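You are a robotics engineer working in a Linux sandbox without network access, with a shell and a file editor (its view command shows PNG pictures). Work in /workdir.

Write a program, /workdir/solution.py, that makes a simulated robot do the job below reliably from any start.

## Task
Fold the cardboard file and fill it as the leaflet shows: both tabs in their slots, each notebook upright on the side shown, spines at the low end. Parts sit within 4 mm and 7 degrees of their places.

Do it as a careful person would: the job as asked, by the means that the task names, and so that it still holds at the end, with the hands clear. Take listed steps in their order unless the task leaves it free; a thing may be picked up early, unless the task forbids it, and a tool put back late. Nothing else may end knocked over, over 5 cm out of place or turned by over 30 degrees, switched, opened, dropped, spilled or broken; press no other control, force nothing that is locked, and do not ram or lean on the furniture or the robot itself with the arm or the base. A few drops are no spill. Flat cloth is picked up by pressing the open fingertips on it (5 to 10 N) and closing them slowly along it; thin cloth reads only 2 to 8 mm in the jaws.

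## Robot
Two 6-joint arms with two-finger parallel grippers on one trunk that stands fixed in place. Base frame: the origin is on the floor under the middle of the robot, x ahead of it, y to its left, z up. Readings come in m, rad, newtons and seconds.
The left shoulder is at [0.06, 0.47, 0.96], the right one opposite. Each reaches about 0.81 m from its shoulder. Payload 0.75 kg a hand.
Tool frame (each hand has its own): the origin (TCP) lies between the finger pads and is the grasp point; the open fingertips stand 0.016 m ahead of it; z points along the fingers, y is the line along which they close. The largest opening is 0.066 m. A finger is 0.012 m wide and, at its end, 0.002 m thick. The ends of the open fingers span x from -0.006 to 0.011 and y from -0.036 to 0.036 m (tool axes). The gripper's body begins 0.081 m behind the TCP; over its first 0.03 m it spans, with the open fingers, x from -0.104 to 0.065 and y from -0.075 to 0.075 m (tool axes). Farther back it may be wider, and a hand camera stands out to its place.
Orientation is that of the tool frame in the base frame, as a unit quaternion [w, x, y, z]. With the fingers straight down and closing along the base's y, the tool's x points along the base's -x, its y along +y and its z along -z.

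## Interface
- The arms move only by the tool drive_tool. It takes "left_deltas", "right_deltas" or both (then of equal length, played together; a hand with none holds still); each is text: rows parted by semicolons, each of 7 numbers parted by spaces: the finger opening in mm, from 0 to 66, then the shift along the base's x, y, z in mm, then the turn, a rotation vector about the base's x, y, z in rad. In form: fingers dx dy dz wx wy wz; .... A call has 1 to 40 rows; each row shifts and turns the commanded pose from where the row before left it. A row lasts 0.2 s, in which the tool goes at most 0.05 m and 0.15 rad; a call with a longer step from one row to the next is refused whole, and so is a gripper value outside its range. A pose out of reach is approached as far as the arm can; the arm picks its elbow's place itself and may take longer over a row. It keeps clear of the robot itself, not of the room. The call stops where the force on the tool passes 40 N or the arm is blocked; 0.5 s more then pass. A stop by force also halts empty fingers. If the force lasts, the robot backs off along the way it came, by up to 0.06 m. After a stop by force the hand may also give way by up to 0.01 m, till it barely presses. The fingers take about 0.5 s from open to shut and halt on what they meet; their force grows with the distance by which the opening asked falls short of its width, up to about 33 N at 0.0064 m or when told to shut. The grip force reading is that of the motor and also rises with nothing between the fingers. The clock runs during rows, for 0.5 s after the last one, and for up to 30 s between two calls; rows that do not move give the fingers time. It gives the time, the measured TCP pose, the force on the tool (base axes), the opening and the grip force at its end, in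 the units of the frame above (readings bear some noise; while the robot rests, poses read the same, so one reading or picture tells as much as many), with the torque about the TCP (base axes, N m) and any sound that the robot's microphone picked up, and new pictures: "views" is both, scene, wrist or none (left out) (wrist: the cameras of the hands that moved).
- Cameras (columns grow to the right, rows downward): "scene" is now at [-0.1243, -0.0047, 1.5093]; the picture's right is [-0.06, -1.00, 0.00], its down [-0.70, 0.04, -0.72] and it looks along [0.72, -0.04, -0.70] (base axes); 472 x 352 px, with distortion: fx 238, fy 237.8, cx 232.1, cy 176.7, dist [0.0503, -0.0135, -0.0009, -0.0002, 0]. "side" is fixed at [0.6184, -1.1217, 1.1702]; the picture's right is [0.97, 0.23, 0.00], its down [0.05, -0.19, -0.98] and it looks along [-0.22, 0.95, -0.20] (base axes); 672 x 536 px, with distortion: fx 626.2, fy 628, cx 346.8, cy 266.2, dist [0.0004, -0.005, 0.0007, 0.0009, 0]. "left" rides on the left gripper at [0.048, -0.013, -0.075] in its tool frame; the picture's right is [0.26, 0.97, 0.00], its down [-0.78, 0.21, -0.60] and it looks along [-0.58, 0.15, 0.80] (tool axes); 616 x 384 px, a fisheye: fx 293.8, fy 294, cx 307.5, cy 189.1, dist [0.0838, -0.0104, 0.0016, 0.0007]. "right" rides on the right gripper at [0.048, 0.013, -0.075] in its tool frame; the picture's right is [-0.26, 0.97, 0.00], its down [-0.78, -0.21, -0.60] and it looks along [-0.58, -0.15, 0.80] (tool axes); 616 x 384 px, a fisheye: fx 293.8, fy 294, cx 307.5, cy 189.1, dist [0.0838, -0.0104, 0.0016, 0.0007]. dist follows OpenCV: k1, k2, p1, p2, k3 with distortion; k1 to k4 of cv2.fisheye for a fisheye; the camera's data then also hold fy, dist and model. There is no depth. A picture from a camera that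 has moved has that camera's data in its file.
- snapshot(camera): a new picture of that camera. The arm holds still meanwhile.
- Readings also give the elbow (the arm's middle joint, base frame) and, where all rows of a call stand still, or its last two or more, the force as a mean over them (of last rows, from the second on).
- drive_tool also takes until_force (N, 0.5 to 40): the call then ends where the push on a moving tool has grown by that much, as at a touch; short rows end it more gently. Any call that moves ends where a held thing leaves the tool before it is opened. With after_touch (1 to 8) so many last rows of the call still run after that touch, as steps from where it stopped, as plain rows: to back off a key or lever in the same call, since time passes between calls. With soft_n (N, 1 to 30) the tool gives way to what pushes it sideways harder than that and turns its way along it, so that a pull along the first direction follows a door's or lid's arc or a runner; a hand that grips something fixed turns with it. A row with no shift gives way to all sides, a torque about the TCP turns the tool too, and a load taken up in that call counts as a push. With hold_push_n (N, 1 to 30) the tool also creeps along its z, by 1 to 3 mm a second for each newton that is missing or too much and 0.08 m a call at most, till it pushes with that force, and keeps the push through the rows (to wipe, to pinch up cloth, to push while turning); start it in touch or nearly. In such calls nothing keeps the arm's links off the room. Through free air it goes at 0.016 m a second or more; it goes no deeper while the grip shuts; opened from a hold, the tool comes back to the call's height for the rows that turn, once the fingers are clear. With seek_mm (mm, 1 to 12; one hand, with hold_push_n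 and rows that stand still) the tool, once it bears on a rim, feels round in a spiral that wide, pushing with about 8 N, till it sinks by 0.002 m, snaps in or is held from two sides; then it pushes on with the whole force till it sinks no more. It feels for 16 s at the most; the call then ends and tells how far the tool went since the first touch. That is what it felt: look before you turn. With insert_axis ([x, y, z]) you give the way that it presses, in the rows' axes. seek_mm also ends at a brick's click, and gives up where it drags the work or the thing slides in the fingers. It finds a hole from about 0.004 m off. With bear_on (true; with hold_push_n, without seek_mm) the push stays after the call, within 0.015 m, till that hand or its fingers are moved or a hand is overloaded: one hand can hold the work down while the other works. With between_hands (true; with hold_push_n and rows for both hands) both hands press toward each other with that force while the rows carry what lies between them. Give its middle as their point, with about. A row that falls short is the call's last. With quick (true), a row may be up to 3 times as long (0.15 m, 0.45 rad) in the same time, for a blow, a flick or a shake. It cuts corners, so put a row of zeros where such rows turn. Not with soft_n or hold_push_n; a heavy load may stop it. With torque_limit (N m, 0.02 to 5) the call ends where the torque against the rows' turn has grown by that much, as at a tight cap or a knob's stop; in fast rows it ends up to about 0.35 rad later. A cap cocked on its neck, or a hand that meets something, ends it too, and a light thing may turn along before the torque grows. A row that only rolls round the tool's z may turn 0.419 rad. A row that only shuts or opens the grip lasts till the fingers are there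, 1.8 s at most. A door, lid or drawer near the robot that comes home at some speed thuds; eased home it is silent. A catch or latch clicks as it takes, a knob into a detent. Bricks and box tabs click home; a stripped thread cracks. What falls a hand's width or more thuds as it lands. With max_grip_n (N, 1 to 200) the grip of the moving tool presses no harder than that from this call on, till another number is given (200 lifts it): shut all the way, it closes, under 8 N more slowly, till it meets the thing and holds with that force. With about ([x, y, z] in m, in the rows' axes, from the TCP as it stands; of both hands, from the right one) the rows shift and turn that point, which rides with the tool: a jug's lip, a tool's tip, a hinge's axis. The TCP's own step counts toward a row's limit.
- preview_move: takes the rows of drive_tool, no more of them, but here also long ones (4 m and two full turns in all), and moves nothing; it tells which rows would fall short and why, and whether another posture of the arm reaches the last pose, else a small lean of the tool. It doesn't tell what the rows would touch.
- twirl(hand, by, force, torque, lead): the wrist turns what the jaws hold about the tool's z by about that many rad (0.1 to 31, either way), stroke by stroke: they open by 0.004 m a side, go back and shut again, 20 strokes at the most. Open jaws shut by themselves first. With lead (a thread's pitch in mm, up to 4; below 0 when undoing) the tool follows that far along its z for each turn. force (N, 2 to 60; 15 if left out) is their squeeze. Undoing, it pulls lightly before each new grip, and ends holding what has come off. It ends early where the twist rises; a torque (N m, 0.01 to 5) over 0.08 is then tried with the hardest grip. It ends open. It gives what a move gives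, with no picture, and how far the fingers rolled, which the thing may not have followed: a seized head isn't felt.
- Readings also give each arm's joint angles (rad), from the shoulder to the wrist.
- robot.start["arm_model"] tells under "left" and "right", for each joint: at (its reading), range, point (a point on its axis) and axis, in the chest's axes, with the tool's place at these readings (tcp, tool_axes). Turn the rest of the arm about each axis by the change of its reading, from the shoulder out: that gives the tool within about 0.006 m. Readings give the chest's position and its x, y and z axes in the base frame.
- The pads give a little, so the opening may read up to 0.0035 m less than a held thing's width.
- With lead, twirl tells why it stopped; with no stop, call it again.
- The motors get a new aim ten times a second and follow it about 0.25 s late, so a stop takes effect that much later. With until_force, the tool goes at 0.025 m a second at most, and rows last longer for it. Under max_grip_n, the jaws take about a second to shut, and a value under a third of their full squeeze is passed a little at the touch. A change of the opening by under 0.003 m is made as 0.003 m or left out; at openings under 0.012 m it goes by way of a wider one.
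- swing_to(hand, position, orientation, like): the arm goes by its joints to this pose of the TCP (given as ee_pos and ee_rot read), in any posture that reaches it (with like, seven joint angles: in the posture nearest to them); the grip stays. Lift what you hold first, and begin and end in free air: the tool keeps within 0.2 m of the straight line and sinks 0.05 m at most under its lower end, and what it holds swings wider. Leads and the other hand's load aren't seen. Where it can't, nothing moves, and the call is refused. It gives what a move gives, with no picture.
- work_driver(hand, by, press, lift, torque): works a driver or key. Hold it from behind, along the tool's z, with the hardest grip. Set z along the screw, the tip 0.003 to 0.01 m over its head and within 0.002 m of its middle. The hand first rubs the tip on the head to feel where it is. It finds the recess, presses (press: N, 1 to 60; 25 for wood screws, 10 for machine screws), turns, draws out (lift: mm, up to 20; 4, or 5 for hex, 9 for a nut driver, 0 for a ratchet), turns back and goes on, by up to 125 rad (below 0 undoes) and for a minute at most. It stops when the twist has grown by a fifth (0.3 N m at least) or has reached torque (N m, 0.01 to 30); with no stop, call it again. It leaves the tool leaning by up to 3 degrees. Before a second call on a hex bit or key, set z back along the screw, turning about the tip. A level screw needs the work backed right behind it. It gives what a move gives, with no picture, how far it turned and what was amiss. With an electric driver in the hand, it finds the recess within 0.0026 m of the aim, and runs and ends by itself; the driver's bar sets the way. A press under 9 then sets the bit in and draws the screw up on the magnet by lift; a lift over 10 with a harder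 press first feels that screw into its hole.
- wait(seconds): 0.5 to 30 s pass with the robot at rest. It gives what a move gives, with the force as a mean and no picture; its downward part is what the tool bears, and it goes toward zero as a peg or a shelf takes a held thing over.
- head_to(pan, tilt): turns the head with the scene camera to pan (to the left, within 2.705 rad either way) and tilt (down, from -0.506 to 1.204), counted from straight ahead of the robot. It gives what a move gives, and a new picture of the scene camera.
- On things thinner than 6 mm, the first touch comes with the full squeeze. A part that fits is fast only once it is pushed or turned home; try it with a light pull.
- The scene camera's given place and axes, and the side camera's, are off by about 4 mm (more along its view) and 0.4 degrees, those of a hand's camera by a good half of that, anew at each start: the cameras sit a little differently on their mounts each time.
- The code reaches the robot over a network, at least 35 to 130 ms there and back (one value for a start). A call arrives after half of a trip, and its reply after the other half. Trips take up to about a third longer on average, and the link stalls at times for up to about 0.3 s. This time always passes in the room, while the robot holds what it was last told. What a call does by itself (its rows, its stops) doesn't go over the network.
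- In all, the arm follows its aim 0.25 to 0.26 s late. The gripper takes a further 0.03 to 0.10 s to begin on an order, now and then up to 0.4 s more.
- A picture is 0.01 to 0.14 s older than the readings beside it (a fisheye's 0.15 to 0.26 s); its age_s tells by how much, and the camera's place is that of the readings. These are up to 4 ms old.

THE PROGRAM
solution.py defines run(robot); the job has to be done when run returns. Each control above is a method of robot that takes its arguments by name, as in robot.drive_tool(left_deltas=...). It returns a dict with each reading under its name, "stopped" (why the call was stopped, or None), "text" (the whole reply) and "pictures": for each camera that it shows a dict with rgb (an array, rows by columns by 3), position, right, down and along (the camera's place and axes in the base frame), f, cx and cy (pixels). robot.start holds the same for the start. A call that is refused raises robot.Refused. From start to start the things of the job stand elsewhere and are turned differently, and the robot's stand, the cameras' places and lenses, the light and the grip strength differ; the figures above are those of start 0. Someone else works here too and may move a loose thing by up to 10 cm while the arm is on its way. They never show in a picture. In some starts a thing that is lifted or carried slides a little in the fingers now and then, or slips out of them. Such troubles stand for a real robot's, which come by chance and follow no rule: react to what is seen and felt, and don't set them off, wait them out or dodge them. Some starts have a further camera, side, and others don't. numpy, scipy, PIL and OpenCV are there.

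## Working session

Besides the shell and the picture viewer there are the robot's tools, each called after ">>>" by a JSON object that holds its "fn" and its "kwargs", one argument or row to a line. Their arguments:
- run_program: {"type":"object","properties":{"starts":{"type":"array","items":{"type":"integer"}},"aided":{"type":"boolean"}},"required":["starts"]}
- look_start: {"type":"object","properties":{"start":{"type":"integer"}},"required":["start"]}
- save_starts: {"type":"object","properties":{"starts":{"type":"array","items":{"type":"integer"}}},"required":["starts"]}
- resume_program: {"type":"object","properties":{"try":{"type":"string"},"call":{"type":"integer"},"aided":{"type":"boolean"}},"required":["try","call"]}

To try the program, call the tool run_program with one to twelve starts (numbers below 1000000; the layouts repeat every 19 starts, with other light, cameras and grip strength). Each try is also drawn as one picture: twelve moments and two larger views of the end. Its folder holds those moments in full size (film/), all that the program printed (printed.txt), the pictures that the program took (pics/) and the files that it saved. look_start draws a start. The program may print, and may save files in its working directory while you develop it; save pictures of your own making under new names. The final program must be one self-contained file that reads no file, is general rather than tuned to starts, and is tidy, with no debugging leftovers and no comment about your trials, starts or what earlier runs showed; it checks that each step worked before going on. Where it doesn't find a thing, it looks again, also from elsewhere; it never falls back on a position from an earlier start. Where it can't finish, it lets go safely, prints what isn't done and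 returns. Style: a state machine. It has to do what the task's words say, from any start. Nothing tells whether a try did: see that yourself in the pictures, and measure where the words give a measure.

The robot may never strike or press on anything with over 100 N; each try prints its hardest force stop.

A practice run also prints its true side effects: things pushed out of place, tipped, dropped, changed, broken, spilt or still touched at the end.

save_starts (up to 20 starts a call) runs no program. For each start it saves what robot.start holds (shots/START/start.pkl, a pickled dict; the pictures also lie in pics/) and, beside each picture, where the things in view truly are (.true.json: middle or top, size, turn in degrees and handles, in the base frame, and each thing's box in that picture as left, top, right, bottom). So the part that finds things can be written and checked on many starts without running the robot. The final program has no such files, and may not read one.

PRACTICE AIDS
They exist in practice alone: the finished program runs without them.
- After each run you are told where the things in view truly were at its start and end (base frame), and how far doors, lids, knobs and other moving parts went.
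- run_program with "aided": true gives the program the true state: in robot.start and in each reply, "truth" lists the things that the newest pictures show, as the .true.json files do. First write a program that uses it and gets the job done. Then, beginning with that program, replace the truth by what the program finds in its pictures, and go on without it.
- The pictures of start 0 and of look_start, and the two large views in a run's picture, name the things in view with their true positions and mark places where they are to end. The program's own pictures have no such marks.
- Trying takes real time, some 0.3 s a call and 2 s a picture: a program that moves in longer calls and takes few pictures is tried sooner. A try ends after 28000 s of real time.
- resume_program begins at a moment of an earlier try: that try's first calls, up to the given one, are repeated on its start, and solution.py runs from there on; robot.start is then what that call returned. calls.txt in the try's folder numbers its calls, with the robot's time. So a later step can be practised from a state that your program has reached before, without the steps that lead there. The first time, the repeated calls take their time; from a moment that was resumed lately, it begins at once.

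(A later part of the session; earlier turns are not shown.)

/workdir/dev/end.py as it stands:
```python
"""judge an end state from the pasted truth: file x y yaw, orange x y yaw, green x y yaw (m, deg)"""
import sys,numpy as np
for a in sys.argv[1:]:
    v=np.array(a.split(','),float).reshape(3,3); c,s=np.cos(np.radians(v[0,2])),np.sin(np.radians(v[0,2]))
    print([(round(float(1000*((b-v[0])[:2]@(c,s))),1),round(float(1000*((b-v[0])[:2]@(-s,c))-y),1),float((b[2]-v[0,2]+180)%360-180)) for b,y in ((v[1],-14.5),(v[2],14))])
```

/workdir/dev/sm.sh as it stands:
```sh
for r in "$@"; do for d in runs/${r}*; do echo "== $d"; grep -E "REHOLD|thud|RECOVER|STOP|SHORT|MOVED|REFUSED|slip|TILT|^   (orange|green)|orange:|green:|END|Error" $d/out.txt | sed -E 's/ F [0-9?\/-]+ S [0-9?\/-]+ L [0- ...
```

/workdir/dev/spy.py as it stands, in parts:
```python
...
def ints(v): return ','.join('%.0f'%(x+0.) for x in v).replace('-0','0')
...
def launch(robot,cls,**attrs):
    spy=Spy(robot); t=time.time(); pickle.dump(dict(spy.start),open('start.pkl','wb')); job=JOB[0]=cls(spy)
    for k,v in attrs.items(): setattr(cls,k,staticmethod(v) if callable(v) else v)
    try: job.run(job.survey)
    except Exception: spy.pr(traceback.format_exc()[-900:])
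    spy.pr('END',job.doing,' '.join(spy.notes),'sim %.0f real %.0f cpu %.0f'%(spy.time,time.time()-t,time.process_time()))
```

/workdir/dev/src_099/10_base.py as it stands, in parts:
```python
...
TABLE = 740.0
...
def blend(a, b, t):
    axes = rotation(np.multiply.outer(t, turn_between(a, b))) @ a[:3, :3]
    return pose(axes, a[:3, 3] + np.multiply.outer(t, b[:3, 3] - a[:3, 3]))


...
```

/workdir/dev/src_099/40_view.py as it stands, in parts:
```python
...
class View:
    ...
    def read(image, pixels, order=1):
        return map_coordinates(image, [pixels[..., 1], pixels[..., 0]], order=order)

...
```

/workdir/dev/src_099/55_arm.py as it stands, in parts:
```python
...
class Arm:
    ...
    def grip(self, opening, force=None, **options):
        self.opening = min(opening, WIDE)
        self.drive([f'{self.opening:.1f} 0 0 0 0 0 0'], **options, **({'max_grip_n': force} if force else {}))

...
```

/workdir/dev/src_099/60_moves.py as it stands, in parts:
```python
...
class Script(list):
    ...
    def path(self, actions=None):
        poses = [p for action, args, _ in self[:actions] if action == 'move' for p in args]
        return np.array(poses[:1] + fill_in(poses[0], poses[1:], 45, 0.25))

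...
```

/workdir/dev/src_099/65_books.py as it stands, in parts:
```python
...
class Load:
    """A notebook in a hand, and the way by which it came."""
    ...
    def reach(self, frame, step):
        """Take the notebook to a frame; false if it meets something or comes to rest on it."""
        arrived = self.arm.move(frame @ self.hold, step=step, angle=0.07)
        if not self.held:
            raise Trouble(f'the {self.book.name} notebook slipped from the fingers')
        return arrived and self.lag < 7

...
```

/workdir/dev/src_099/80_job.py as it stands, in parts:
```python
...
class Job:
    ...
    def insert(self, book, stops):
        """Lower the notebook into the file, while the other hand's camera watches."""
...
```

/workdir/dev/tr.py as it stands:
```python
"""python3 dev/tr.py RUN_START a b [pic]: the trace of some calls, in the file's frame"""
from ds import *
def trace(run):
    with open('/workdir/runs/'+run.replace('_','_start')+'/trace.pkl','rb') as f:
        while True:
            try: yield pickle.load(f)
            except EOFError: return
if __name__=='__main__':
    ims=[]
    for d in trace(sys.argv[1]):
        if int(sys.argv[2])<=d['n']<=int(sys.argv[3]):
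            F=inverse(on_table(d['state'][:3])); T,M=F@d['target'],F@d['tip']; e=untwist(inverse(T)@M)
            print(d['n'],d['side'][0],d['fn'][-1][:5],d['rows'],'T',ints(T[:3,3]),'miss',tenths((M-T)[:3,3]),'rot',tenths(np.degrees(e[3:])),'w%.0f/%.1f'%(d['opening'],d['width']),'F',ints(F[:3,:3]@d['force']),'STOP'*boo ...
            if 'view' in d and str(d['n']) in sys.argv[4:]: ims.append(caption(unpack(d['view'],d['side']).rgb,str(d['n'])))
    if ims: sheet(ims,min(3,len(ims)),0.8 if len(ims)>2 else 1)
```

>>> {"fn": "run_program", "kwargs": {
  "starts": [292,285,294,288]
}}

```text
start 292: the program ran to its end; ended at 1669 s after 944 calls; force stops 0; side effects: none; picture: runs/100_start292/film.png
truly, at the start (base frame, m): cardboard file middle [0.38, 0.31, 0.741], turned -78.0 degrees; orange notebook middle [0.413, -0.097, 0.842], turned -30.0 degrees; green notebook middle [0.377, -0.159, 0.855], turned -30.0 degrees; blue plug middle [0.432, -0.529, 0.746], turned 0.0 degrees; green plug middle [0.53, -0.527, 0.746], turned 0.0 degrees; green plug middle [0.582, -0.535, 0.746], turned 0.0 degrees; cardboard file first side middle [0.303, 0.282, 0.741], turned to -0.0 degrees (shut 90.0, open 0.0); cardboard file first side tall ear middle [0.314, 0.187, 0.741], turned to 0.0 degrees (shut 90.0, open 0.0); cardboard file first side low ear middle [0.301, 0.403, 0.741], turned to 0.0 degrees (shut 90.0, open 0.0); cardboard file second side middle [0.463, 0.315, 0.741], turned to -0.0 degrees (shut 90.0, open 0.0); cardboard file low outer wall middle [0.355, 0.434, 0.741], turned to 0.0 degrees (shut 90.0, open 0.0); cardboard file second side low ear middle [0.416, 0.427, 0.741], turned to 0.0 degrees (shut 90.0, open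 0.0); cardboard file tall outer wall middle [0.412, 0.155, 0.741], turned to 0.0 degrees (shut 90.0, open 0.0); cardboard file second side tall ear middle [0.49, 0.223, 0.741], turned to 0.0 degrees (shut 90.0, open 0.0); cardboard file low wall top middle [0.348, 0.466, 0.741], turned to -0.0 degrees (shut 90.0, open 0.0); file leaflet middle [0.647, 0.248, 0.873], turned -85.0 degrees
truly, at the end (base frame, m): cardboard file middle [0.274, 0.016, 0.741], turned 80.0 degrees; orange notebook middle [0.289, 0.013, 0.835], turned 80.0 degrees; green notebook middle [0.26, 0.02, 0.848], turned 80.0 degrees; blue plug middle [0.432, -0.529, 0.746], turned 0.0 degrees; green plug middle [0.53, -0.527, 0.746], turned 0.0 degrees; green plug middle [0.582, -0.535, 0.746], turned 0.0 degrees; file leaflet middle [0.659, 0.247, 0.873], turned -88.0 degrees
truly, parts that move: cardboard file first side turns from 90 (shut) to 0 (open) degrees: -0 at the start, -0 to 121.2 on the way, 90.6 at the end; cardboard file first side tall ear turns from 90 (shut) to 0 (open) degrees: 0 at the start, -0.5 to 119.5 on the way, 89 at the end; cardboard file first side low ear turns from 90 (shut) to 0 (open) degrees: 0 at the start, 0 to 121 on the way, 89 at the end; cardboard file second side turns from 90 (shut) to 0 (open) degrees: -0 at the start, -0 to 123.3 on the way, 90.6 at the end; cardboard file low outer wall turns from 90 (shut) to 0 (open) degrees: 0 at the start, -0.6 to 96.9 on the way, 89.5 at the end; cardboard file second side low ear turns from 90 (shut) to 0 (open) degrees: 0 at the start, 0 to 118.4 on the way, 89 at the end; cardboard file tall outer wall turns from 90 (shut) to 0 (open) degrees: 0 at the start, -1.7 to 90.7 on the way, 89.8 at the end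; cardboard file second side tall ear turns from 90 (shut) to 0 (open) degrees: 0 at the start, 0 to 117.9 on the way, 89 at the end
The file is folded and filled.

start 285: the program ran to its end; ended at 1599 s after 869 calls; force stops 0; side effects: none; picture: runs/100_start285/film.png
truly, at the start (base frame, m): cardboard file middle [0.372, 0.171, 0.741], turned -71.0 degrees; orange notebook middle [0.638, -0.188, 0.842], turned 75.0 degrees; green notebook middle [0.708, -0.207, 0.855], turned 75.0 degrees; cardboard file first side middle [0.298, 0.133, 0.741], turned to -0.0 degrees (shut 90.0, open 0.0); cardboard file first side tall ear middle [0.322, 0.04, 0.741], turned to 0.0 degrees (shut 90.0, open 0.0); cardboard file first side low ear middle [0.281, 0.253, 0.741], turned to 0.0 degrees (shut 90.0, open 0.0); cardboard file low outer wall middle [0.33, 0.291, 0.741], turned to 0.0 degrees (shut 90.0, open 0.0); cardboard file tall outer wall middle [0.423, 0.022, 0.741], turned to 0.0 degrees (shut 90.0, open 0.0); cardboard file second side middle [0.452, 0.187, 0.741], turned to -0.0 degrees (shut 90.0, open 0.0); cardboard file low wall top middle [0.32, 0.321, 0.741], turned to -0.0 degrees (shut 90.0, open 0.0); cardboard file second side low ear middle [0.392, 0.291, 0.741], turned to 0.0 degrees (shut 90.0, open 0.0); cardboard file low inner wall middle [0.309, 0.351, 0.741], turned to -0.0 degrees (shut 90.0, open 0.0); cardboard file second side tall ear middle [0.492, 0.099, 0.741], turned to 0.0 degrees (shut 90.0, open 0.0); cardboard file tall wall top middle [0.444, -0.039, 0.741], turned to -0.0 degrees (shut 90.0, open 0.0)
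truly, at the end (base frame, m): cardboard file middle [0.359, 0.055, 0.741], turned 70.0 degrees; orange notebook middle [0.375, 0.05, 0.835], turned 69.0 degrees; green notebook middle [0.348, 0.06, 0.848], turned 69.0 degrees; file leaflet middle [0.635, 0.355, 0.873], turned -46.0 degrees; blue cloth middle [0.459, 0.672, 0.761], its own corners [[0.413, 0.766, 0.741], [0.438, 0.656, 0.741], [0.512, 0.544, 0.741], [0.497, 0.773, 0.744]], 24% lying open; cardboard file tall wall top middle [0.392, 0.143, 0.862], turned to 94.8 degrees (shut 90.0, open 0.0)
truly, parts that move: cardboard file first side turns from 90 (shut) to 0 (open) degrees: -0 at the start, -0 to 122.1 on the way, 90.6 at the end; cardboard file first side tall ear turns from 90 (shut) to 0 (open) degrees: 0 at the start, -1.3 to 113.7 on the way, 89 at the end; cardboard file first side low ear turns from 90 (shut) to 0 (open) degrees: 0 at the start, 0 to 118 on the way, 89 at the end; cardboard file low outer wall turns from 90 (shut) to 0 (open) degrees: 0 at the start, -1.5 to 97.1 on the way, 89.5 at the end; cardboard file tall outer wall turns from 90 (shut) to 0 (open) degrees: 0 at the start, -1 to 90.3 on the way, 89.8 at the end; cardboard file second side turns from 90 (shut) to 0 (open) degrees: -0 at the start, -0 to 124 on the way, 90.2 at the end; cardboard file low wall top turns from 90 (shut) to 0 (open) degrees: -0 at the start, -0.3 to 130.3 on the way, 84.6 at the end; cardboard file second side low ear turns from 90 (shut) to 0 (open) degrees: 0 at the start, 0 to 116.8 on the way, 89 at the end
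The file is folded and filled.

start 294: the program ran to its end; ended at 1840 s after 991 calls; force stops 0; side effects: none; picture: runs/100_start294/film.png
truly, at the start (base frame, m): cardboard file middle [0.349, 0.27, 0.741], turned -73.0 degrees; orange notebook middle [0.61, -0.061, 0.842], turned 23.0 degrees; green notebook middle [0.638, -0.128, 0.855], turned 23.0 degrees; cardboard file first side tall ear middle [0.294, 0.141, 0.741], turned to 0.0 degrees (shut 90.0, open 0.0); cardboard file first side middle [0.274, 0.235, 0.741], turned to -0.0 degrees (shut 90.0, open 0.0); cardboard file tall outer wall middle [0.395, 0.119, 0.741], turned to 0.0 degrees (shut 90.0, open 0.0); cardboard file second side tall ear middle [0.466, 0.194, 0.741], turned to 0.0 degrees (shut 90.0, open 0.0); cardboard file tall wall top middle [0.414, 0.058, 0.741], turned to -0.0 degrees (shut 90.0, open 0.0); cardboard file second side middle [0.43, 0.283, 0.741], turned to -0.0 degrees (shut 90.0, open 0.0); cardboard file first side low ear middle [0.261, 0.356, 0.741], turned to 0.0 degrees (shut 90.0, open 0.0); cardboard file tall inner wall middle [0.432, -0.002, 0.741], turned to -0.0 degrees (shut 90.0, open 0.0); cardboard file low outer wall middle [0.312, 0.391, 0.741], turned to 0.0 degrees (shut 90.0, open 0.0); cardboard file second side low ear middle [0.373, 0.39, 0.741], turned to 0.0 degrees (shut 90.0, open 0.0); cardboard file low wall top middle [0.302, 0.422, 0.741], turned to -0.0 degrees (shut 90.0, open 0.0)
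truly, at the end (base frame, m): cardboard file middle [0.375, -0.004, 0.741], turned 0.0 degrees; orange notebook middle [0.373, -0.017, 0.835], turned 2.0 degrees; green notebook middle [0.375, 0.009, 0.848], turned 1.0 degrees; file leaflet middle [0.636, 0.4, 0.873], turned -46.0 degrees; blue cloth middle [0.389, 0.743, 0.761], its own corners [[0.342, 0.836, 0.741], [0.367, 0.726, 0.741], [0.441, 0.614, 0.741], [0.426, 0.844, 0.744]], 24% lying open
truly, parts that move: cardboard file first side tall ear turns from 90 (shut) to 0 (open) degrees: 0 at the start, 0 to 117.4 on the way, 89 at the end; cardboard file first side turns from 90 (shut) to 0 (open) degrees: -0 at the start, -0 to 121.6 on the way, 90.6 at the end; cardboard file tall outer wall turns from 90 (shut) to 0 (open) degrees: 0 at the start, -1.1 to 90 on the way, 89.8 at the end; cardboard file second side tall ear turns from 90 (shut) to 0 (open) degrees: 0 at the start, -0.9 to 109.4 on the way, 89 at the end; cardboard file tall wall top turns from 90 (shut) to 0 (open) degrees: -0 at the start, -0.1 to 157.3 on the way, 87.5 at the end; cardboard file second side turns from 90 (shut) to 0 (open) degrees: -0 at the start, -0 to 124.6 on the way, 90.3 at the end; cardboard file first side low ear turns from 90 (shut) to 0 (open) degrees: 0 at the start, 0 to 117.6 on the way, 89 at the end; cardboard file tall inner wall turns from 90 (shut) to 0 (open) degrees: -0 at the start, -0.1 to 110.5 on the way, 92.1 at the end
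Trouble: what the hand came for does not look as it did
Trouble: what the hand came for does not look as it did
The file is folded and filled.

start 288: the program ran to its end; ended at 1787 s after 1013 calls; force stops 0; side effects: none; picture: runs/100_start288/film.png
truly, at the start (base frame, m): cardboard file middle [0.37, 0.34, 0.741], turned -88.0 degrees; orange notebook middle [0.361, -0.11, 0.842], turned 34.0 degrees; green notebook middle [0.401, -0.169, 0.855], turned 34.0 degrees; notebook rack middle [0.381, -0.14, 0.775], turned -56.0 degrees; cardboard file tall inner wall middle [0.378, 0.055, 0.741], turned to -0.0 degrees (shut 90.0, open 0.0); cardboard file tall wall top middle [0.376, 0.118, 0.741], turned to -0.0 degrees (shut 90.0, open 0.0); cardboard file tall outer wall middle [0.375, 0.182, 0.741], turned to 0.0 degrees (shut 90.0, open 0.0); cardboard file second side tall ear middle [0.463, 0.235, 0.741], turned to 0.0 degrees (shut 90.0, open 0.0); cardboard file first side tall ear middle [0.283, 0.23, 0.741], turned to 0.0 degrees (shut 90.0, open 0.0); cardboard file second side middle [0.452, 0.331, 0.741], turned to -0.0 degrees (shut 90.0, open 0.0); cardboard file first side middle [0.289, 0.326, 0.741], turned to -0.0 degrees (shut 90.0, open 0.0); file leaflet middle [0.64, 0.282, 0.873], turned -72.0 degrees; cardboard file second side low ear middle [0.425, 0.449, 0.741], turned to 0.0 degrees (shut 90.0, open 0.0); cardboard file first side low ear middle [0.308, 0.445, 0.741], turned to 0.0 degrees (shut 90.0, open 0.0); cardboard file low outer wall middle [0.366, 0.466, 0.741], turned to 0.0 degrees (shut 90.0, open 0.0); cardboard file low wall top middle [0.365, 0.498, 0.741], turned to -0.0 degrees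 (shut 90.0, open 0.0)
truly, at the end (base frame, m): cardboard file middle [0.268, 0.023, 0.741], turned 101.0 degrees; orange notebook middle [0.283, 0.025, 0.835], turned 100.0 degrees; green notebook middle [0.255, 0.018, 0.848], turned 101.0 degrees; blue plug middle [0.432, -0.529, 0.746], turned 0.0 degrees; green plug middle [0.53, -0.527, 0.746], turned 0.0 degrees; green plug middle [0.582, -0.535, 0.746], turned 0.0 degrees; file leaflet middle [0.641, 0.282, 0.873], turned -72.0 degrees
truly, parts that move: cardboard file tall inner wall turns from 90 (shut) to 0 (open) degrees: -0 at the start, -0.3 to 110.3 on the way, 88.3 at the end; cardboard file tall wall top turns from 90 (shut) to 0 (open) degrees: -0 at the start, -0.4 to 156.9 on the way, 91.3 at the end; cardboard file tall outer wall turns from 90 (shut) to 0 (open) degrees: 0 at the start, -1.1 to 92.5 on the way, 89.8 at the end; cardboard file second side tall ear turns from 90 (shut) to 0 (open) degrees: 0 at the start, -1.5 to 117.1 on the way, 89 at the end; cardboard file first side tall ear turns from 90 (shut) to 0 (open) degrees: 0 at the start, -0.7 to 117.3 on the way, 89 at the end; cardboard file second side turns from 90 (shut) to 0 (open) degrees: -0 at the start, -0.1 to 121.5 on the way, 90.6 at the end; cardboard file first side turns from 90 (shut) to 0 (open) degrees: -0 at the start, -0 to 121.5 on the way, 89.2 at the end; cardboard file second side low ear turns from 90 (shut) to 0 (open) degrees: 0 at the start, 0 to 117.1 on the way, 89 at the end
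The file is folded and filled.
```

```bash
cd /workdir; cat dev/mc1.txt | grep -E "\(|DEAD|Error"; wc -l dev/mc1.txt
```

```text
23 dev/mc1.txt
```

```bash
cd /workdir && cp solution.py dev/final_100.py; python3 dev/end.py 0.274,0.016,80,0.289,0.013,80,0.26,0.02,80 0.359,0.055,70,0.375,0.05,69,0.348,0.06,69 0.375,-0.004,0,0.373,-0.017,2,0.375,0.009,1 0.268,0.023,101,0.283,0.025,100,0.255,0.018,101; ls runs/100_start292 runs/100_start292/film; ls runs/100_start292/pics | tail -4; cat dev/mc1.txt | tail -5
```

```text
[(-0.3, -0.8, 0.0), (1.5, 0.5, 0.0)]
[(0.8, -2.2, -1.0), (0.9, -2.0, -1.0)]
[(-2.0, 1.5, 2.0), (0.0, -1.0, 1.0)]
[(-0.9, -0.6, -1.0), (-2.4, -0.3, 0.0)]
runs/100_start292:
calls.txt
film
film.png
pics
printed.txt
solution.py

runs/100_start292/film:
00_0s.png
01_82s.png
02_154s.png
03_279s.png
04_511s.png
05_625s.png
06_767s.png
07_960s.png
08_1235s.png
09_1331s.png
10_1511s.png
11_1669s.png
983_left.json
983_left.png
984_scene.json
984_scene.png
L7 s221 k1 [367 356 -112]: n9 86s
L10 s222 k1 [431 270 -90]: n5 99s
L11 s223 k1 [355 367 -73]: n7 51s
L12 s224 k2 rack[370 -244 17] [376 296 -107]: n5 107s
L15 s225 k2 rack[332 -81 -21] [361 361 -85]: n9 78s
```

View /workdir/runs/100_start292/film.png

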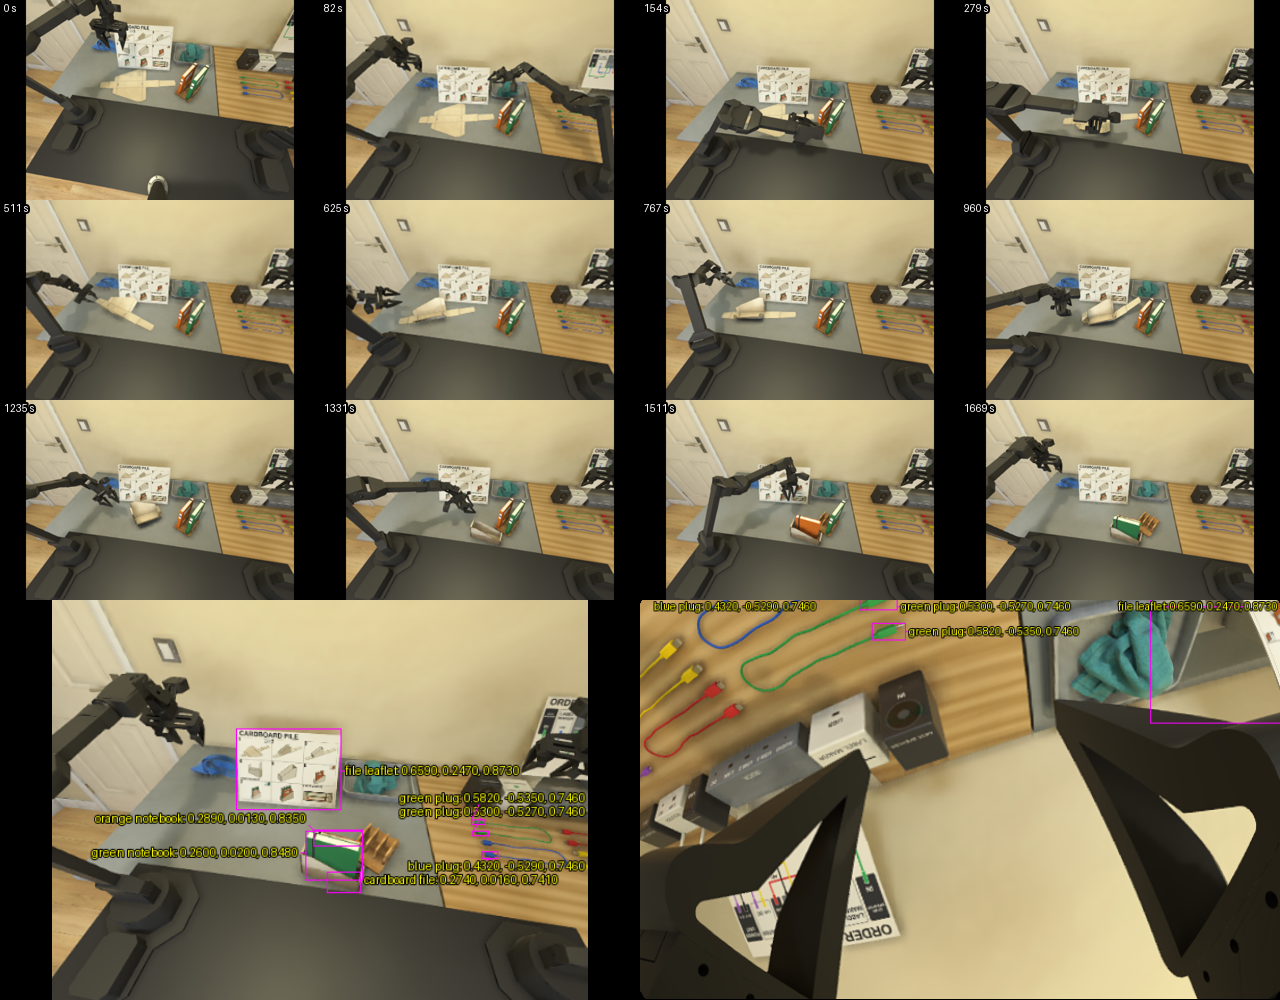

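```bash
cd /workdir && grep -l "slipped from" runs/*/out.txt runs/*/printed.txt 2>/dev/null; python3 - <<'EOF'
import sys; sys.path.insert(0,'dev')
from tr import *
for r in sorted(glob.glob('runs/*_*')):
    if not os.path.exists(r+'/trace.pkl') or not os.path.exists(r+'/out.txt') or 'slipped from' not in open(r+'/out.txt').read(): continue
    prev=None
    for d in trace(os.path.basename(r).replace('start','')):
        if d['side']=='right' or 'orange' in d['doing'] or 'green' in d['doing']:
            if prev and prev['width']>18 and prev['opening']==0 and d['opening']==0 and d['width']<15: print(r,d['n'],d['doing'],ints(prev['tip'][:3,3]),ints(d['tip'][:3,3]),ints(d['target'][:3,3]),d['rows'],d['stopped'])
            prev=d
EOF
for f in $(grep -l "slipped from" runs/09*/out.txt); do echo $f; grep -A7 "slipped from" $f | cut -c1-170; done
```

```text
runs/083_start213/out.txt
runs/091_start243/out.txt
runs/096_start236/out.txt
runs/083_start213/printed.txt
runs/091_start243/printed.txt
runs/096_start236/printed.txt
runs/096_start236 869 green:(60, 3),(0, 212),2(0.39) 615,-233,941 617,-233,979 616,-233,1016 12 stopped in row 5 (right hand): the held thing left the tool; the commanded pose is now the measured one
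runs/091_start243/out.txt
 990 (look)                       @225,22,92 F 63/88/88 S 68/88/88 L 89/85/94 T 88/88/92 TILT 63 LOST RECOVER(the left arm was stopped on its way) RECOVER(the green noteb
1004 (look)                       @225,22,92 F 63/88/88 S 68/88/88 L 89/85/94 T 88/88/92 TILT 63 LOST RECOVER(the file is not where it should be)
1016 (look)                       @225,22,92 F 63/88/88 S 68/88/88 L 89/85/94 T 88/88/92 TILT 63 LOST RECOVER(the file is not where it should be)
1030 (look)                       @225,22,92 F 63/88/88 S 68/88/88 L 89/85/94 T 88/88/92 TILT 63 LOST RECOVER(the file is not where it should be)
1042 (look)                       @225,22,92 F 63/88/88 S 68/88/88 L 89/85/94 T 88/88/92 TILT 63 LOST RECOVER(the file is not where it should be)
END (look)  sim 2194 real 2906 cpu 737
runs/096_start236/out.txt
 878 green:(60, 3),(0, 212),2(0.39) @337,-0,-1 F 91/89/89 S 91/89/89 L 90/86/94 T 90/95/85 (file err -0.8,1.1,-0.2) slip RECOVER(the green notebook slipped from the finge
   orange l2 true @0.2,1.1,-0.5 yaw 0.4 tilt 0.0 err 0.5,0.4,0.3 yaw -0.2 seen -0.0,0.0  
   green r4 true tilt 5.0 FAILED 
 901 (look)                       @337,-0,-1 F 91/89/89 S 91/89/89 L 90/86/94 T 90/95/85 (file err -0.3,0.9,-0.0) RECOVER(the green notebook is not where it should be)
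   orange l2 true @0.2,1.1,-0.5 yaw 0.4 tilt 0.0 err 0.7,-0.2,-0.3 yaw -0.4 seen 0.0,0.0  
   green r4 true tilt 5.0 FAILED 
 923 (look)                       @337,-0,-1 F 91/89/89 S 91/89/89 L 90/86/94 T 90/95/85 (file err -0.3,0.7,-0.2) RECOVER(the green notebook is not where it should be)
   orange l2 true @0.2,1.1,-0.5 yaw 0.4 tilt 0.0 err 0.3,0.1,-0.0 yaw -0.1 seen -0.0,0.0  
```

```bash
cd /workdir && cat >> dev/spy.py <<'EOF'
DROP={}
_bring=Load.bring
def bring(s,*frames,step=16):
    for f in frames:
        h=DROP.get(s.book.name)
        if h and f[2,3]>TABLE+10+h:
            del DROP[s.book.name]; a=s.frame; s.reach(blend(a,f,(TABLE+10+h-a[2,3])/(f[2,3]-a[2,3])),step); s.arm.grip(44); s.arm.grip(0); s.arm.robot.notes.append('DROPPED')
        _bring(s,f,step=step)
Load.bring=bring
EOF
cat > solution.py <<'EOF'
import sys
sys.path.insert(0,'/workdir/dev')
from spy import *
def run(robot):
    DROP.update(orange=36,green=40)
    launch(robot,Logged,MOST_TROUBLES=10)
EOF
grep -n "def blend" -A4 src/10_base.py; sed -i 's/REHOLD|thud/REHOLD|DROPPED|thud/' dev/sm.sh; (OMP_NUM_THREADS=1 nice -n 15 timeout 2700 python3 dev/pl8.py 300 0 1 8 9 13 14 16 7 > dev/mc2.txt 2>&1 &); cat dev/mc1.txt | grep -E "\(|DEAD|Error"
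```

```text
113:def blend(a, b, t):
114-    axes = rotation(np.multiply.outer(t, turn_between(a, b))) @ a[:3, :3]
115-    return pose(axes, a[:3, 3] + np.multiply.outer(t, b[:3, 3] - a[:3, 3]))
116-
117-
```

>>> {"fn": "run_program", "kwargs": {
  "starts": [305,298,289,299],
  "aided": true
}}

```text
start 305: the program ran to its end; ended at 1873 s after 981 calls; force stops 0; side effects: none; picture: runs/101_start305/film.png
truly, at the start (base frame, m): cardboard file middle [0.35, 0.13, 0.741], turned -70.0 degrees; orange notebook middle [0.678, -0.124, 0.842], turned 15.0 degrees; green notebook middle [0.696, -0.194, 0.855], turned 15.0 degrees; cardboard file first side middle [0.277, 0.091, 0.741], turned to -0.0 degrees (shut 90.0, open 0.0); cardboard file second side middle [0.43, 0.148, 0.741], turned to -0.0 degrees (shut 90.0, open 0.0); cardboard file first side low ear middle [0.257, 0.21, 0.741], turned to 0.0 degrees (shut 90.0, open 0.0); cardboard file low outer wall middle [0.305, 0.249, 0.741], turned to 0.0 degrees (shut 90.0, open 0.0); cardboard file second side low ear middle [0.367, 0.251, 0.741], turned to 0.0 degrees (shut 90.0, open 0.0); cardboard file first side tall ear middle [0.303, -0.002, 0.741], turned to 0.0 degrees (shut 90.0, open 0.0); cardboard file low wall top middle [0.294, 0.279, 0.741], turned to -0.0 degrees (shut 90.0, open 0.0); cardboard file second side tall ear middle [0.471, 0.061, 0.741], turned to 0.0 degrees (shut 90.0, open 0.0); cardboard file tall outer wall middle [0.405, -0.018, 0.741], turned to 0.0 degrees (shut 90.0, open 0.0); cardboard file low inner wall middle [0.283, 0.309, 0.741], turned to -0.0 degrees (shut 90.0, open 0.0); cardboard file tall wall top middle [0.427, -0.078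, 0.741], turned to -0.0 degrees (shut 90.0, open 0.0); file leaflet middle [0.626, 0.277, 0.873], turned -44.0 degrees; cardboard file tall inner wall middle [0.449, -0.136, 0.741], turned to -0.0 degrees (shut 90.0, open 0.0)
truly, at the end (base frame, m): cardboard file middle [0.379, 0.017, 0.741], turned 11.0 degrees; orange notebook middle [0.38, 0.004, 0.835], turned 11.0 degrees; green notebook middle [0.376, 0.031, 0.848], turned 11.0 degrees; blue cloth middle [0.424, 0.637, 0.761], its own corners [[0.378, 0.73, 0.741], [0.402, 0.62, 0.741], [0.477, 0.508, 0.741], [0.462, 0.737, 0.744]], 24% lying open; file leaflet middle [0.626, 0.279, 0.873], turned -44.0 degrees
truly, parts that move: cardboard file first side turns from 90 (shut) to 0 (open) degrees: -0 at the start, -0 to 122.7 on the way, 90.6 at the end; cardboard file second side turns from 90 (shut) to 0 (open) degrees: -0 at the start, -0 to 116.4 on the way, 90.1 at the end; cardboard file first side low ear turns from 90 (shut) to 0 (open) degrees: 0 at the start, 0 to 116.2 on the way, 89 at the end; cardboard file low outer wall turns from 90 (shut) to 0 (open) degrees: 0 at the start, -5.3 to 96.9 on the way, 89.5 at the end; cardboard file second side low ear turns from 90 (shut) to 0 (open) degrees: 0 at the start, 0 to 115.2 on the way, 89 at the end; cardboard file first side tall ear turns from 90 (shut) to 0 (open) degrees: 0 at the start, -0.7 to 114.6 on the way, 89 at the end; cardboard file low wall top turns from 90 (shut) to 0 (open) degrees: -0 at the start, -0.6 to 127.7 on the way, 86.2 at the end; cardboard file second side tall ear turns from 90 (shut) to 0 (open) degrees: 0 at the start, 0 to 115.5 on the way, 89 at the end
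Trouble: what the hand came for does not look as it did
Trouble: the orange notebook slipped from the fingers
Trouble: the green notebook slipped from the fingers
The file is folded and filled.

start 298: the program ran to its end; ended at 1800 s after 940 calls; force stops 1, the hardest at 43 N; side effects: none; picture: runs/101_start298/film.png
truly, at the start (base frame, m): cardboard file middle [0.403, 0.194, 0.741], turned -73.0 degrees; orange notebook middle [0.687, -0.124, 0.842], turned 24.0 degrees; green notebook middle [0.716, -0.19, 0.855], turned 24.0 degrees; cardboard file first side middle [0.328, 0.159, 0.741], turned to -0.0 degrees (shut 90.0, open 0.0); cardboard file first side tall ear middle [0.348, 0.065, 0.741], turned to 0.0 degrees (shut 90.0, open 0.0); cardboard file first side low ear middle [0.316, 0.279, 0.741], turned to 0.0 degrees (shut 90.0, open 0.0); cardboard file tall outer wall middle [0.449, 0.043, 0.741], turned to 0.0 degrees (shut 90.0, open 0.0); cardboard file low outer wall middle [0.366, 0.315, 0.741], turned to 0.0 degrees (shut 90.0, open 0.0); cardboard file second side middle [0.484, 0.206, 0.741], turned to -0.0 degrees (shut 90.0, open 0.0); cardboard file tall wall top middle [0.467, -0.019, 0.741], turned to -0.0 degrees (shut 90.0, open 0.0); cardboard file second side tall ear middle [0.52, 0.117, 0.741], turned to 0.0 degrees (shut 90.0, open 0.0); cardboard file low wall top middle [0.357, 0.346, 0.741], turned to -0.0 degrees (shut 90.0, open 0.0); cardboard file second side low ear middle [0.428, 0.313, 0.741], turned to 0.0 degrees (shut 90.0, open 0.0); cardboard file low inner wall middle [0.348, 0.376, 0.741], turned to -0.0 degrees (shut 90.0, open 0.0); cardboard file tall inner wall middle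 [0.485, -0.078, 0.741], turned to -0.0 degrees (shut 90.0, open 0.0)
truly, at the end (base frame, m): cardboard file middle [0.361, 0.019, 0.741], turned 120.0 degrees; orange notebook middle [0.375, 0.029, 0.835], turned 120.0 degrees; green notebook middle [0.348, 0.013, 0.848], turned 120.0 degrees; file leaflet middle [0.689, 0.343, 0.873], turned -49.0 degrees; blue cloth middle [0.459, 0.672, 0.761], its own corners [[0.413, 0.766, 0.741], [0.438, 0.656, 0.741], [0.512, 0.544, 0.741], [0.497, 0.773, 0.744]], 24% lying open
truly, parts that move: cardboard file first side turns from 90 (shut) to 0 (open) degrees: -0 at the start, -0 to 121.7 on the way, 90.6 at the end; cardboard file first side tall ear turns from 90 (shut) to 0 (open) degrees: 0 at the start, -1 to 118 on the way, 89 at the end; cardboard file first side low ear turns from 90 (shut) to 0 (open) degrees: 0 at the start, 0 to 115.9 on the way, 89 at the end; cardboard file tall outer wall turns from 90 (shut) to 0 (open) degrees: 0 at the start, -1.1 to 90.2 on the way, 89.8 at the end; cardboard file low outer wall turns from 90 (shut) to 0 (open) degrees: 0 at the start, -5.1 to 97.6 on the way, 89.5 at the end; cardboard file second side turns from 90 (shut) to 0 (open) degrees: -0 at the start, -0.1 to 123 on the way, 90.6 at the end; cardboard file tall wall top turns from 90 (shut) to 0 (open) degrees: -0 at the start, -0.1 to 156.8 on the way, 92.4 at the end; cardboard file second side tall ear turns from 90 (shut) to 0 (open) degrees: 0 at the start, -1.1 to 113.4 on the way, 89 at the end
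Trouble: the hand met something on its way to the card
Trouble: the orange notebook slipped from the fingers
Trouble: the green notebook slipped from the fingers
The file is folded and filled.

start 289: the program ran to its end; ended at 1753 s after 850 calls; force stops 0; side effects: none; picture: runs/101_start289/film.png
truly, at the start (base frame, m): cardboard file middle [0.415, 0.301, 0.741], turned -108.0 degrees; orange notebook middle [0.38, -0.111, 0.842], turned -25.0 degrees; green notebook middle [0.349, -0.176, 0.855], turned -25.0 degrees; notebook rack middle [0.364, -0.143, 0.775], turned -115.0 degrees; cardboard file tall inner wall middle [0.325, 0.031, 0.741], turned to -0.0 degrees (shut 90.0, open 0.0); cardboard file tall wall top middle [0.345, 0.091, 0.741], turned to -0.0 degrees (shut 90.0, open 0.0); cardboard file first side tall ear middle [0.296, 0.228, 0.741], turned to 0.0 degrees (shut 90.0, open 0.0); cardboard file tall outer wall middle [0.365, 0.151, 0.741], turned to 0.0 degrees (shut 90.0, open 0.0); cardboard file first side middle [0.334, 0.316, 0.741], turned to -0.0 degrees (shut 90.0, open 0.0); cardboard file second side tall ear middle [0.466, 0.171, 0.741], turned to 0.0 degrees (shut 90.0, open 0.0); cardboard file second side middle [0.489, 0.264, 0.741], turned to -0.0 degrees (shut 90.0, open 0.0); cardboard file first side low ear middle [0.394, 0.421, 0.741], turned to 0.0 degrees (shut 90.0, open 0.0); cardboard file low outer wall middle [0.455, 0.421, 0.741], turned to 0.0 degrees (shut 90.0, open 0.0); cardboard file second side low ear middle [0.504, 0.384, 0.741], turned to 0.0 degrees (shut 90.0, open 0.0)
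truly, at the end (base frame, m): cardboard file middle [0.355, 0.04, 0.755], turned 9.0 degrees; orange notebook middle [0.46, -0.016, 0.832], turned 8.0 degrees; green notebook middle [0.349, -0.175, 0.855], turned -26.0 degrees; blue plug middle [0.482, -0.579, 0.746], turned 0.0 degrees; green plug middle [0.58, -0.577, 0.746], turned 0.0 degrees; green plug middle [0.632, -0.585, 0.746], turned 0.0 degrees; cardboard file tall wall top middle [0.44, 0.105, 0.864], turned to 94.9 degrees (shut 90.0, open 0.0)
truly, parts that move: cardboard file tall inner wall turns from 90 (shut) to 0 (open) degrees: -0 at the start, -0.2 to 108 on the way, 84.8 at the end; cardboard file tall wall top turns from 90 (shut) to 0 (open) degrees: -0 at the start, -0.2 to 156.5 on the way, 94.9 at the end; cardboard file first side tall ear turns from 90 (shut) to 0 (open) degrees: 0 at the start, -0.4 to 118.8 on the way, 89 at the end; cardboard file tall outer wall turns from 90 (shut) to 0 (open) degrees: 0 at the start, -1.1 to 90.6 on the way, 89.8 at the end; cardboard file first side turns from 90 (shut) to 0 (open) degrees: -0 at the start, -0 to 116.5 on the way, 89.4 at the end; cardboard file second side tall ear turns from 90 (shut) to 0 (open) degrees: 0 at the start, 0 to 111.5 on the way, 89 at the end; cardboard file second side turns from 90 (shut) to 0 (open) degrees: -0 at the start, -0.1 to 123.8 on the way, 90.6 at the end; cardboard file first side low ear turns from 90 (shut) to 0 (open) degrees: 0 at the start, 0 to 121 on the way, 89 at the end
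Trouble: the file is not where it should be
Trouble: the file is not where it should be
Trouble: the file is not where it should be
Trouble: the file is not where it should be
Trouble: the file is not where it should be
Trouble: the file is not where it should be
Trouble: the file is not where it should be
Trouble: the file is not where it should be
Trouble: the file is not where it should be
Trouble: the file is not where it should be
Trouble: the file is not where it should be
Not done: put the orange notebook in its place; put the green notebook in its place.

start 299: the program ran to its end; ended at 1750 s after 969 calls; force stops 1, the hardest at 44 N; side effects: none; picture: runs/101_start299/film.png
truly, at the start (base frame, m): cardboard file middle [0.361, 0.247, 0.741], turned -67.0 degrees; orange notebook middle [0.625, -0.119, 0.842], turned 39.0 degrees; green notebook middle [0.67, -0.175, 0.855], turned 39.0 degrees; cardboard file first side middle [0.291, 0.204, 0.741], turned to -0.0 degrees (shut 90.0, open 0.0); cardboard file first side tall ear middle [0.321, 0.113, 0.741], turned to 0.0 degrees (shut 90.0, open 0.0); cardboard file tall outer wall middle [0.424, 0.102, 0.741], turned to 0.0 degrees (shut 90.0, open 0.0); cardboard file first side low ear middle [0.265, 0.322, 0.741], turned to 0.0 degrees (shut 90.0, open 0.0); cardboard file second side middle [0.441, 0.269, 0.741], turned to -0.0 degrees (shut 90.0, open 0.0); cardboard file second side tall ear middle [0.486, 0.184, 0.741], turned to 0.0 degrees (shut 90.0, open 0.0); cardboard file low outer wall middle [0.311, 0.363, 0.741], turned to 0.0 degrees (shut 90.0, open 0.0); cardboard file tall wall top middle [0.449, 0.043, 0.741], turned to -0.0 degrees (shut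 90.0, open 0.0); cardboard file second side low ear middle [0.373, 0.369, 0.741], turned to 0.0 degrees (shut 90.0, open 0.0); cardboard file low wall top middle [0.298, 0.393, 0.741], turned to -0.0 degrees (shut 90.0, open 0.0); cardboard file low inner wall middle [0.286, 0.422, 0.741], turned to -0.0 degrees (shut 90.0, open 0.0); cardboard file tall inner wall middle [0.474, -0.014, 0.741], turned to -0.0 degrees (shut 90.0, open 0.0)
truly, at the end (base frame, m): cardboard file middle [0.414, 0.037, 0.741], turned 69.0 degrees; orange notebook middle [0.426, 0.031, 0.835], turned 70.0 degrees; green notebook middle [0.4, 0.04, 0.848], turned 70.0 degrees; file leaflet middle [0.645, 0.373, 0.873], turned -36.0 degrees; blue cloth middle [0.424, 0.707, 0.761], its own corners [[0.378, 0.801, 0.741], [0.402, 0.691, 0.741], [0.477, 0.579, 0.741], [0.462, 0.808, 0.744]], 24% lying open; cardboard file tall wall top middle [0.447, 0.125, 0.862], turned to 93.5 degrees (shut 90.0, open 0.0)
truly, parts that move: cardboard file first side turns from 90 (shut) to 0 (open) degrees: -0 at the start, -0 to 122.6 on the way, 90.6 at the end; cardboard file first side tall ear turns from 90 (shut) to 0 (open) degrees: 0 at the start, -0.6 to 117.2 on the way, 89 at the end; cardboard file tall outer wall turns from 90 (shut) to 0 (open) degrees: 0 at the start, -1.5 to 89.8 on the way, 89.8 at the end; cardboard file first side low ear turns from 90 (shut) to 0 (open) degrees: 0 at the start, 0 to 116.7 on the way, 89 at the end; cardboard file second side turns from 90 (shut) to 0 (open) degrees: -0 at the start, -0 to 124.5 on the way, 90.4 at the end; cardboard file second side tall ear turns from 90 (shut) to 0 (open) degrees: 0 at the start, 0 to 113.2 on the way,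 89 at the end; cardboard file low outer wall turns from 90 (shut) to 0 (open) degrees: 0 at the start, -2 to 97.3 on the way, 89.5 at the end; cardboard file tall wall top turns from 90 (shut) to 0 (open) degrees: -0 at the start, -0.1 to 157 on the way, 93.5 at the end
Trouble: the orange notebook slipped from the fingers
Trouble: the green notebook slipped from the fingers
Trouble: the green notebook slipped from the fingers
The file is folded and filled.
```

```bash
cd /workdir; sh dev/sm.sh 101 | grep -v "held2"; cat dev/mc2.txt | grep -E "\(|DEAD|Error"; wc -l dev/mc2.txt
```

```text
== runs/101_start289
 517 latch low wall:0(0.28) @467,220,-99 slip click slip
 624 latch tall wall:0(0.28) @449,123,122 slip slip click
 orange r2 err -1.7,-0.7,0.1 yaw 0.2 
 orange held4 @-27.0,9.9,124.5 yaw -1.3 tilt 13.0 err 3.9,-0.5,16.9 yaw -1.3 DROPPED
 726 orange:(88, -14),(0, 160),0(0.29) @354,42,9 TILT 25 LOST 
 752 (look) @354,42,9 TILT 25 LOST RECOVER(the file is not where it should be)
 761 (look) @354,42,9 TILT 25 LOST RECOVER(the file is not where it should be)
 773 (look) @354,42,9 TILT 25 LOST RECOVER(the file is not where it should be)
 782 (look) @354,42,9 TILT 25 LOST RECOVER(the file is not where it should be)
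 794 (look) @354,42,9 TILT 25 LOST RECOVER(the file is not where it should be)
 803 (look) @354,42,9 TILT 25 LOST RECOVER(the file is not where it should be)
 817 (look) @354,42,9 TILT 25 LOST RECOVER(the file is not where it should be)
 827 (look) @354,42,9 TILT 25 LOST RECOVER(the file is not where it should be)
 839 (look) @354,42,9 TILT 25 LOST RECOVER(the file is not where it should be)
 848 (look) @354,42,9 TILT 25 LOST RECOVER(the file is not where it should be)
END (look) sim 1753 real 2497 cpu 562
== runs/101_start298
 85 lift first side:5(0.34) @405,193,-73 v3 STOP the force on the tool passed its limit at 43 N RECOVER(the hand met something on its way to the card)
 197 raise first side:4(0.37) @424,165,-29 slip
 511 latch low wall:0(0.49) @445,121,-111 slip slip click
 617 latch tall wall:2(0.40) @445,102,160 slip slip click
 orange r2 err 0.0,-0.1,0.4 yaw -0.3 
 703 orange:(88, -14),(0, 160),1(0.39) @361,19,120 DROPPED RECOVER(the orange notebook slipped from the fingers)
 orange r2 err -0.7,-0.2,0.3 yaw 0.2 
 orange l2 @1.7,-2.9,-0.5 yaw -0.4 err -0.1,-0.2,0.2 yaw 0.4 (file err 0.7,-0.9,0.5)
 794 orange:(88, -14),(0, 160),0(0.41) @362,20,121 v4 (file err 0.4,-0.2,0.1 v4) (file err 0.9,-1.6,0.3)
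 orange l2 @1.7,-2.9,-0.5 yaw -0.4 err 0.4,0.2,-0.1 yaw 0.4 
 green r4 err -0.4,0.8,-0.4 yaw 0.2 
 831 green:(45, 5),(185, 156),2(0.32) @362,20,121 (file err 1.0,-0.7,0.2) DROPPED RECOVER(the green notebook slipped from the fingers)
 orange l2 @1.7,-2.9,-0.5 yaw -0.4 err 0.3,0.1,0.5 yaw 0.4 
 green r2 tilt 5.0 err 0.7,-0.2,-1.5 yaw -0.5 
 green l2 @1.5,-0.0,0.0 yaw -0.5 err -0.1,-0.3,-0.7 yaw 0.2 (file err 1.0,-1.6,-0.0)
 925 green:(72, 0),(0, 212),4(0.40) @362,20,121 (file err 0.5,-1.8,0.6) (file err 0.2,-0.8,0.3 v3)
 orange l4 @1.6,-2.9,-0.5 yaw -0.5 err -0.4,0.4,0.7 yaw 0.5 
 green l2 @1.5,-0.0,0.0 yaw -0.5 err 0.7,-0.4,-1.0 yaw 0.1 
END (look) sim 1800 real 2399 cpu 455
== runs/101_start299
 67 lift first low ear:0(0.26) @366,252,-66 STOP the force on the tool passed its limit at 44 N
 250 raise second side:4(0.38) @379,196,-71 slip
 496 latch low wall:0(0.35) @464,56,-121 slip click slip
 589 latch tall wall:6(0.28) @467,51,-122 slip click
 orange r3 err -0.7,1.3,0.7 yaw 0.2 
 676 orange:(75, -16),(0, 160),1(0.30) @420,41,70 DROPPED RECOVER(the orange notebook slipped from the fingers)
 orange r2 err -0.9,0.7,0.5 yaw 0.2 
 orange l2 @3.0,0.8,-0.5 yaw 0.5 err -0.9,-0.8,-0.1 yaw -0.1 (file err -0.5,-0.9,0.5)
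 orange l2 @3.1,0.9,-0.5 yaw 0.5 err -0.2,-0.3,-0.1 yaw 0.4 (file err -0.2,-0.5,0.2)
 788 orange:(88, -14),(0, 160),0(0.62) @422,41,70 (file err -0.2,-0.4,0.1) (file err 0.1,-0.7,0.2)
 orange l2 @-0.9,1.0,-0.5 yaw 0.6 err 0.4,0.1,0.2 yaw -0.2 
 green r4 err -1.8,0.4,-0.6 yaw 0.3 
 826 green:(60, 3),(0, 212),1(0.30) @422,41,70 (file err -0.6,-0.5,0.1) DROPPED RECOVER(the green notebook slipped from the fingers)
 orange l2 @-0.9,1.0,-0.5 yaw 0.6 err -0.2,0.7,0.4 yaw -0.3 
 green r4 err 0.3,1.2,-0.8 yaw -0.5 
 862 green:(60, 3),(185, 156),0(0.30) @422,41,70 (file err -0.0,-0.6,0.2) slip RECOVER(the green notebook slipped from the fingers)
 orange l2 @-0.9,1.0,-0.5 yaw 0.6 err -0.1,0.4,0.4 yaw -0.4 
 green r2 err -0.5,0.1,-0.8 yaw 0.7 
 green l2 @-1.6,0.0,0.0 yaw 0.6 err 0.4,0.7,-0.4 yaw -0.1 (file err -0.1,-0.9,-0.1)
 953 green:(72, 0),(0, 212),0(0.32) @422,41,70 (file err -0.7,-0.0,-0.1) (file err 0.4,0.1,-0.1)
 orange l4 @-0.9,1.0,-0.5 yaw 0.6 err 1.1,-1.1,0.4 yaw 0.0 
 green l2 @-1.6,0.0,0.0 yaw 0.6 err -0.1,-0.1,-0.1 yaw 0.0 
END (look) sim 1750 real 2309 cpu 420
== runs/101_start305
 266 fold second side:3(0.24) @355,117,-70 MOVED? RECOVER(what the hand came for does not look as it did)
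 535 latch low wall:0(0.42) @425,16,-110 slip click slip
 628 latch tall wall:4(0.35) @427,17,-110 slip slip click
 orange r3 err -4.1,-3.0,-0.5 yaw 0.5 
 716 orange:(75, -16),(0, 160),1(0.38) @378,16,10 DROPPED RECOVER(the orange notebook slipped from the fingers)
 orange r2 err -2.4,-2.6,-0.4 yaw -0.0 
 orange l2 @1.3,1.0,-0.5 yaw 0.5 err 0.7,1.6,0.4 yaw 0.1 (file err 0.2,0.3,0.5)
 orange l2 @-1.6,1.5,-0.5 yaw 0.5 err 1.8,0.6,0.3 yaw -0.8 (file err 0.1,0.8,0.2)
 825 orange:(30, 2),(0, 160),1(0.49) @379,16,10 (file err 0.1,1.1,0.1) (file err 0.1,0.9,0.1)
 orange l2 @-1.6,1.5,-0.5 yaw 0.5 err 1.6,0.6,0.1 yaw 0.0 
 green r2 err -5.4,-3.7,-1.2 yaw -0.1 
 859 green:(82, -5),(0, 212),1(0.35) @379,16,10 (file err 0.1,0.6,0.1) DROPPED RECOVER(the green notebook slipped from the fingers)
 orange l2 @-1.6,1.5,-0.5 yaw 0.5 err 1.6,0.4,0.1 yaw -0.1 
 green r4 err -5.7,-3.4,-1.6 yaw -1.0 
 green l2 @2.9,1.7,0.0 yaw 1.5 err 1.2,0.4,-0.5 yaw -0.9 (file err -0.3,1.0,0.2)
 green l2 @-0.4,0.3,0.0 yaw 0.5 err 0.6,0.6,-0.5 yaw -0.7 (file err 0.4,1.3,-0.0)
 969 green:(82, -5),(0, 212),0(0.32) @378,16,10 (file err 0.0,1.3,-0.4) (file err 0.8,1.3,-0.2)
 orange l2 @-1.4,1.5,-0.5 yaw 0.5 err 1.5,0.0,0.2 yaw 0.2 
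 green l2 @-0.4,0.3,0.0 yaw 0.5 err 0.7,0.4,-0.4 yaw -0.3 
END (look) sim 1873 real 2486 cpu 486
L1 s302 k2 rack[789 -108 41] [350 122 -70]: 22[335 102 -82](0.00) n8 138s DEAD
25 dev/mc2.txt
```

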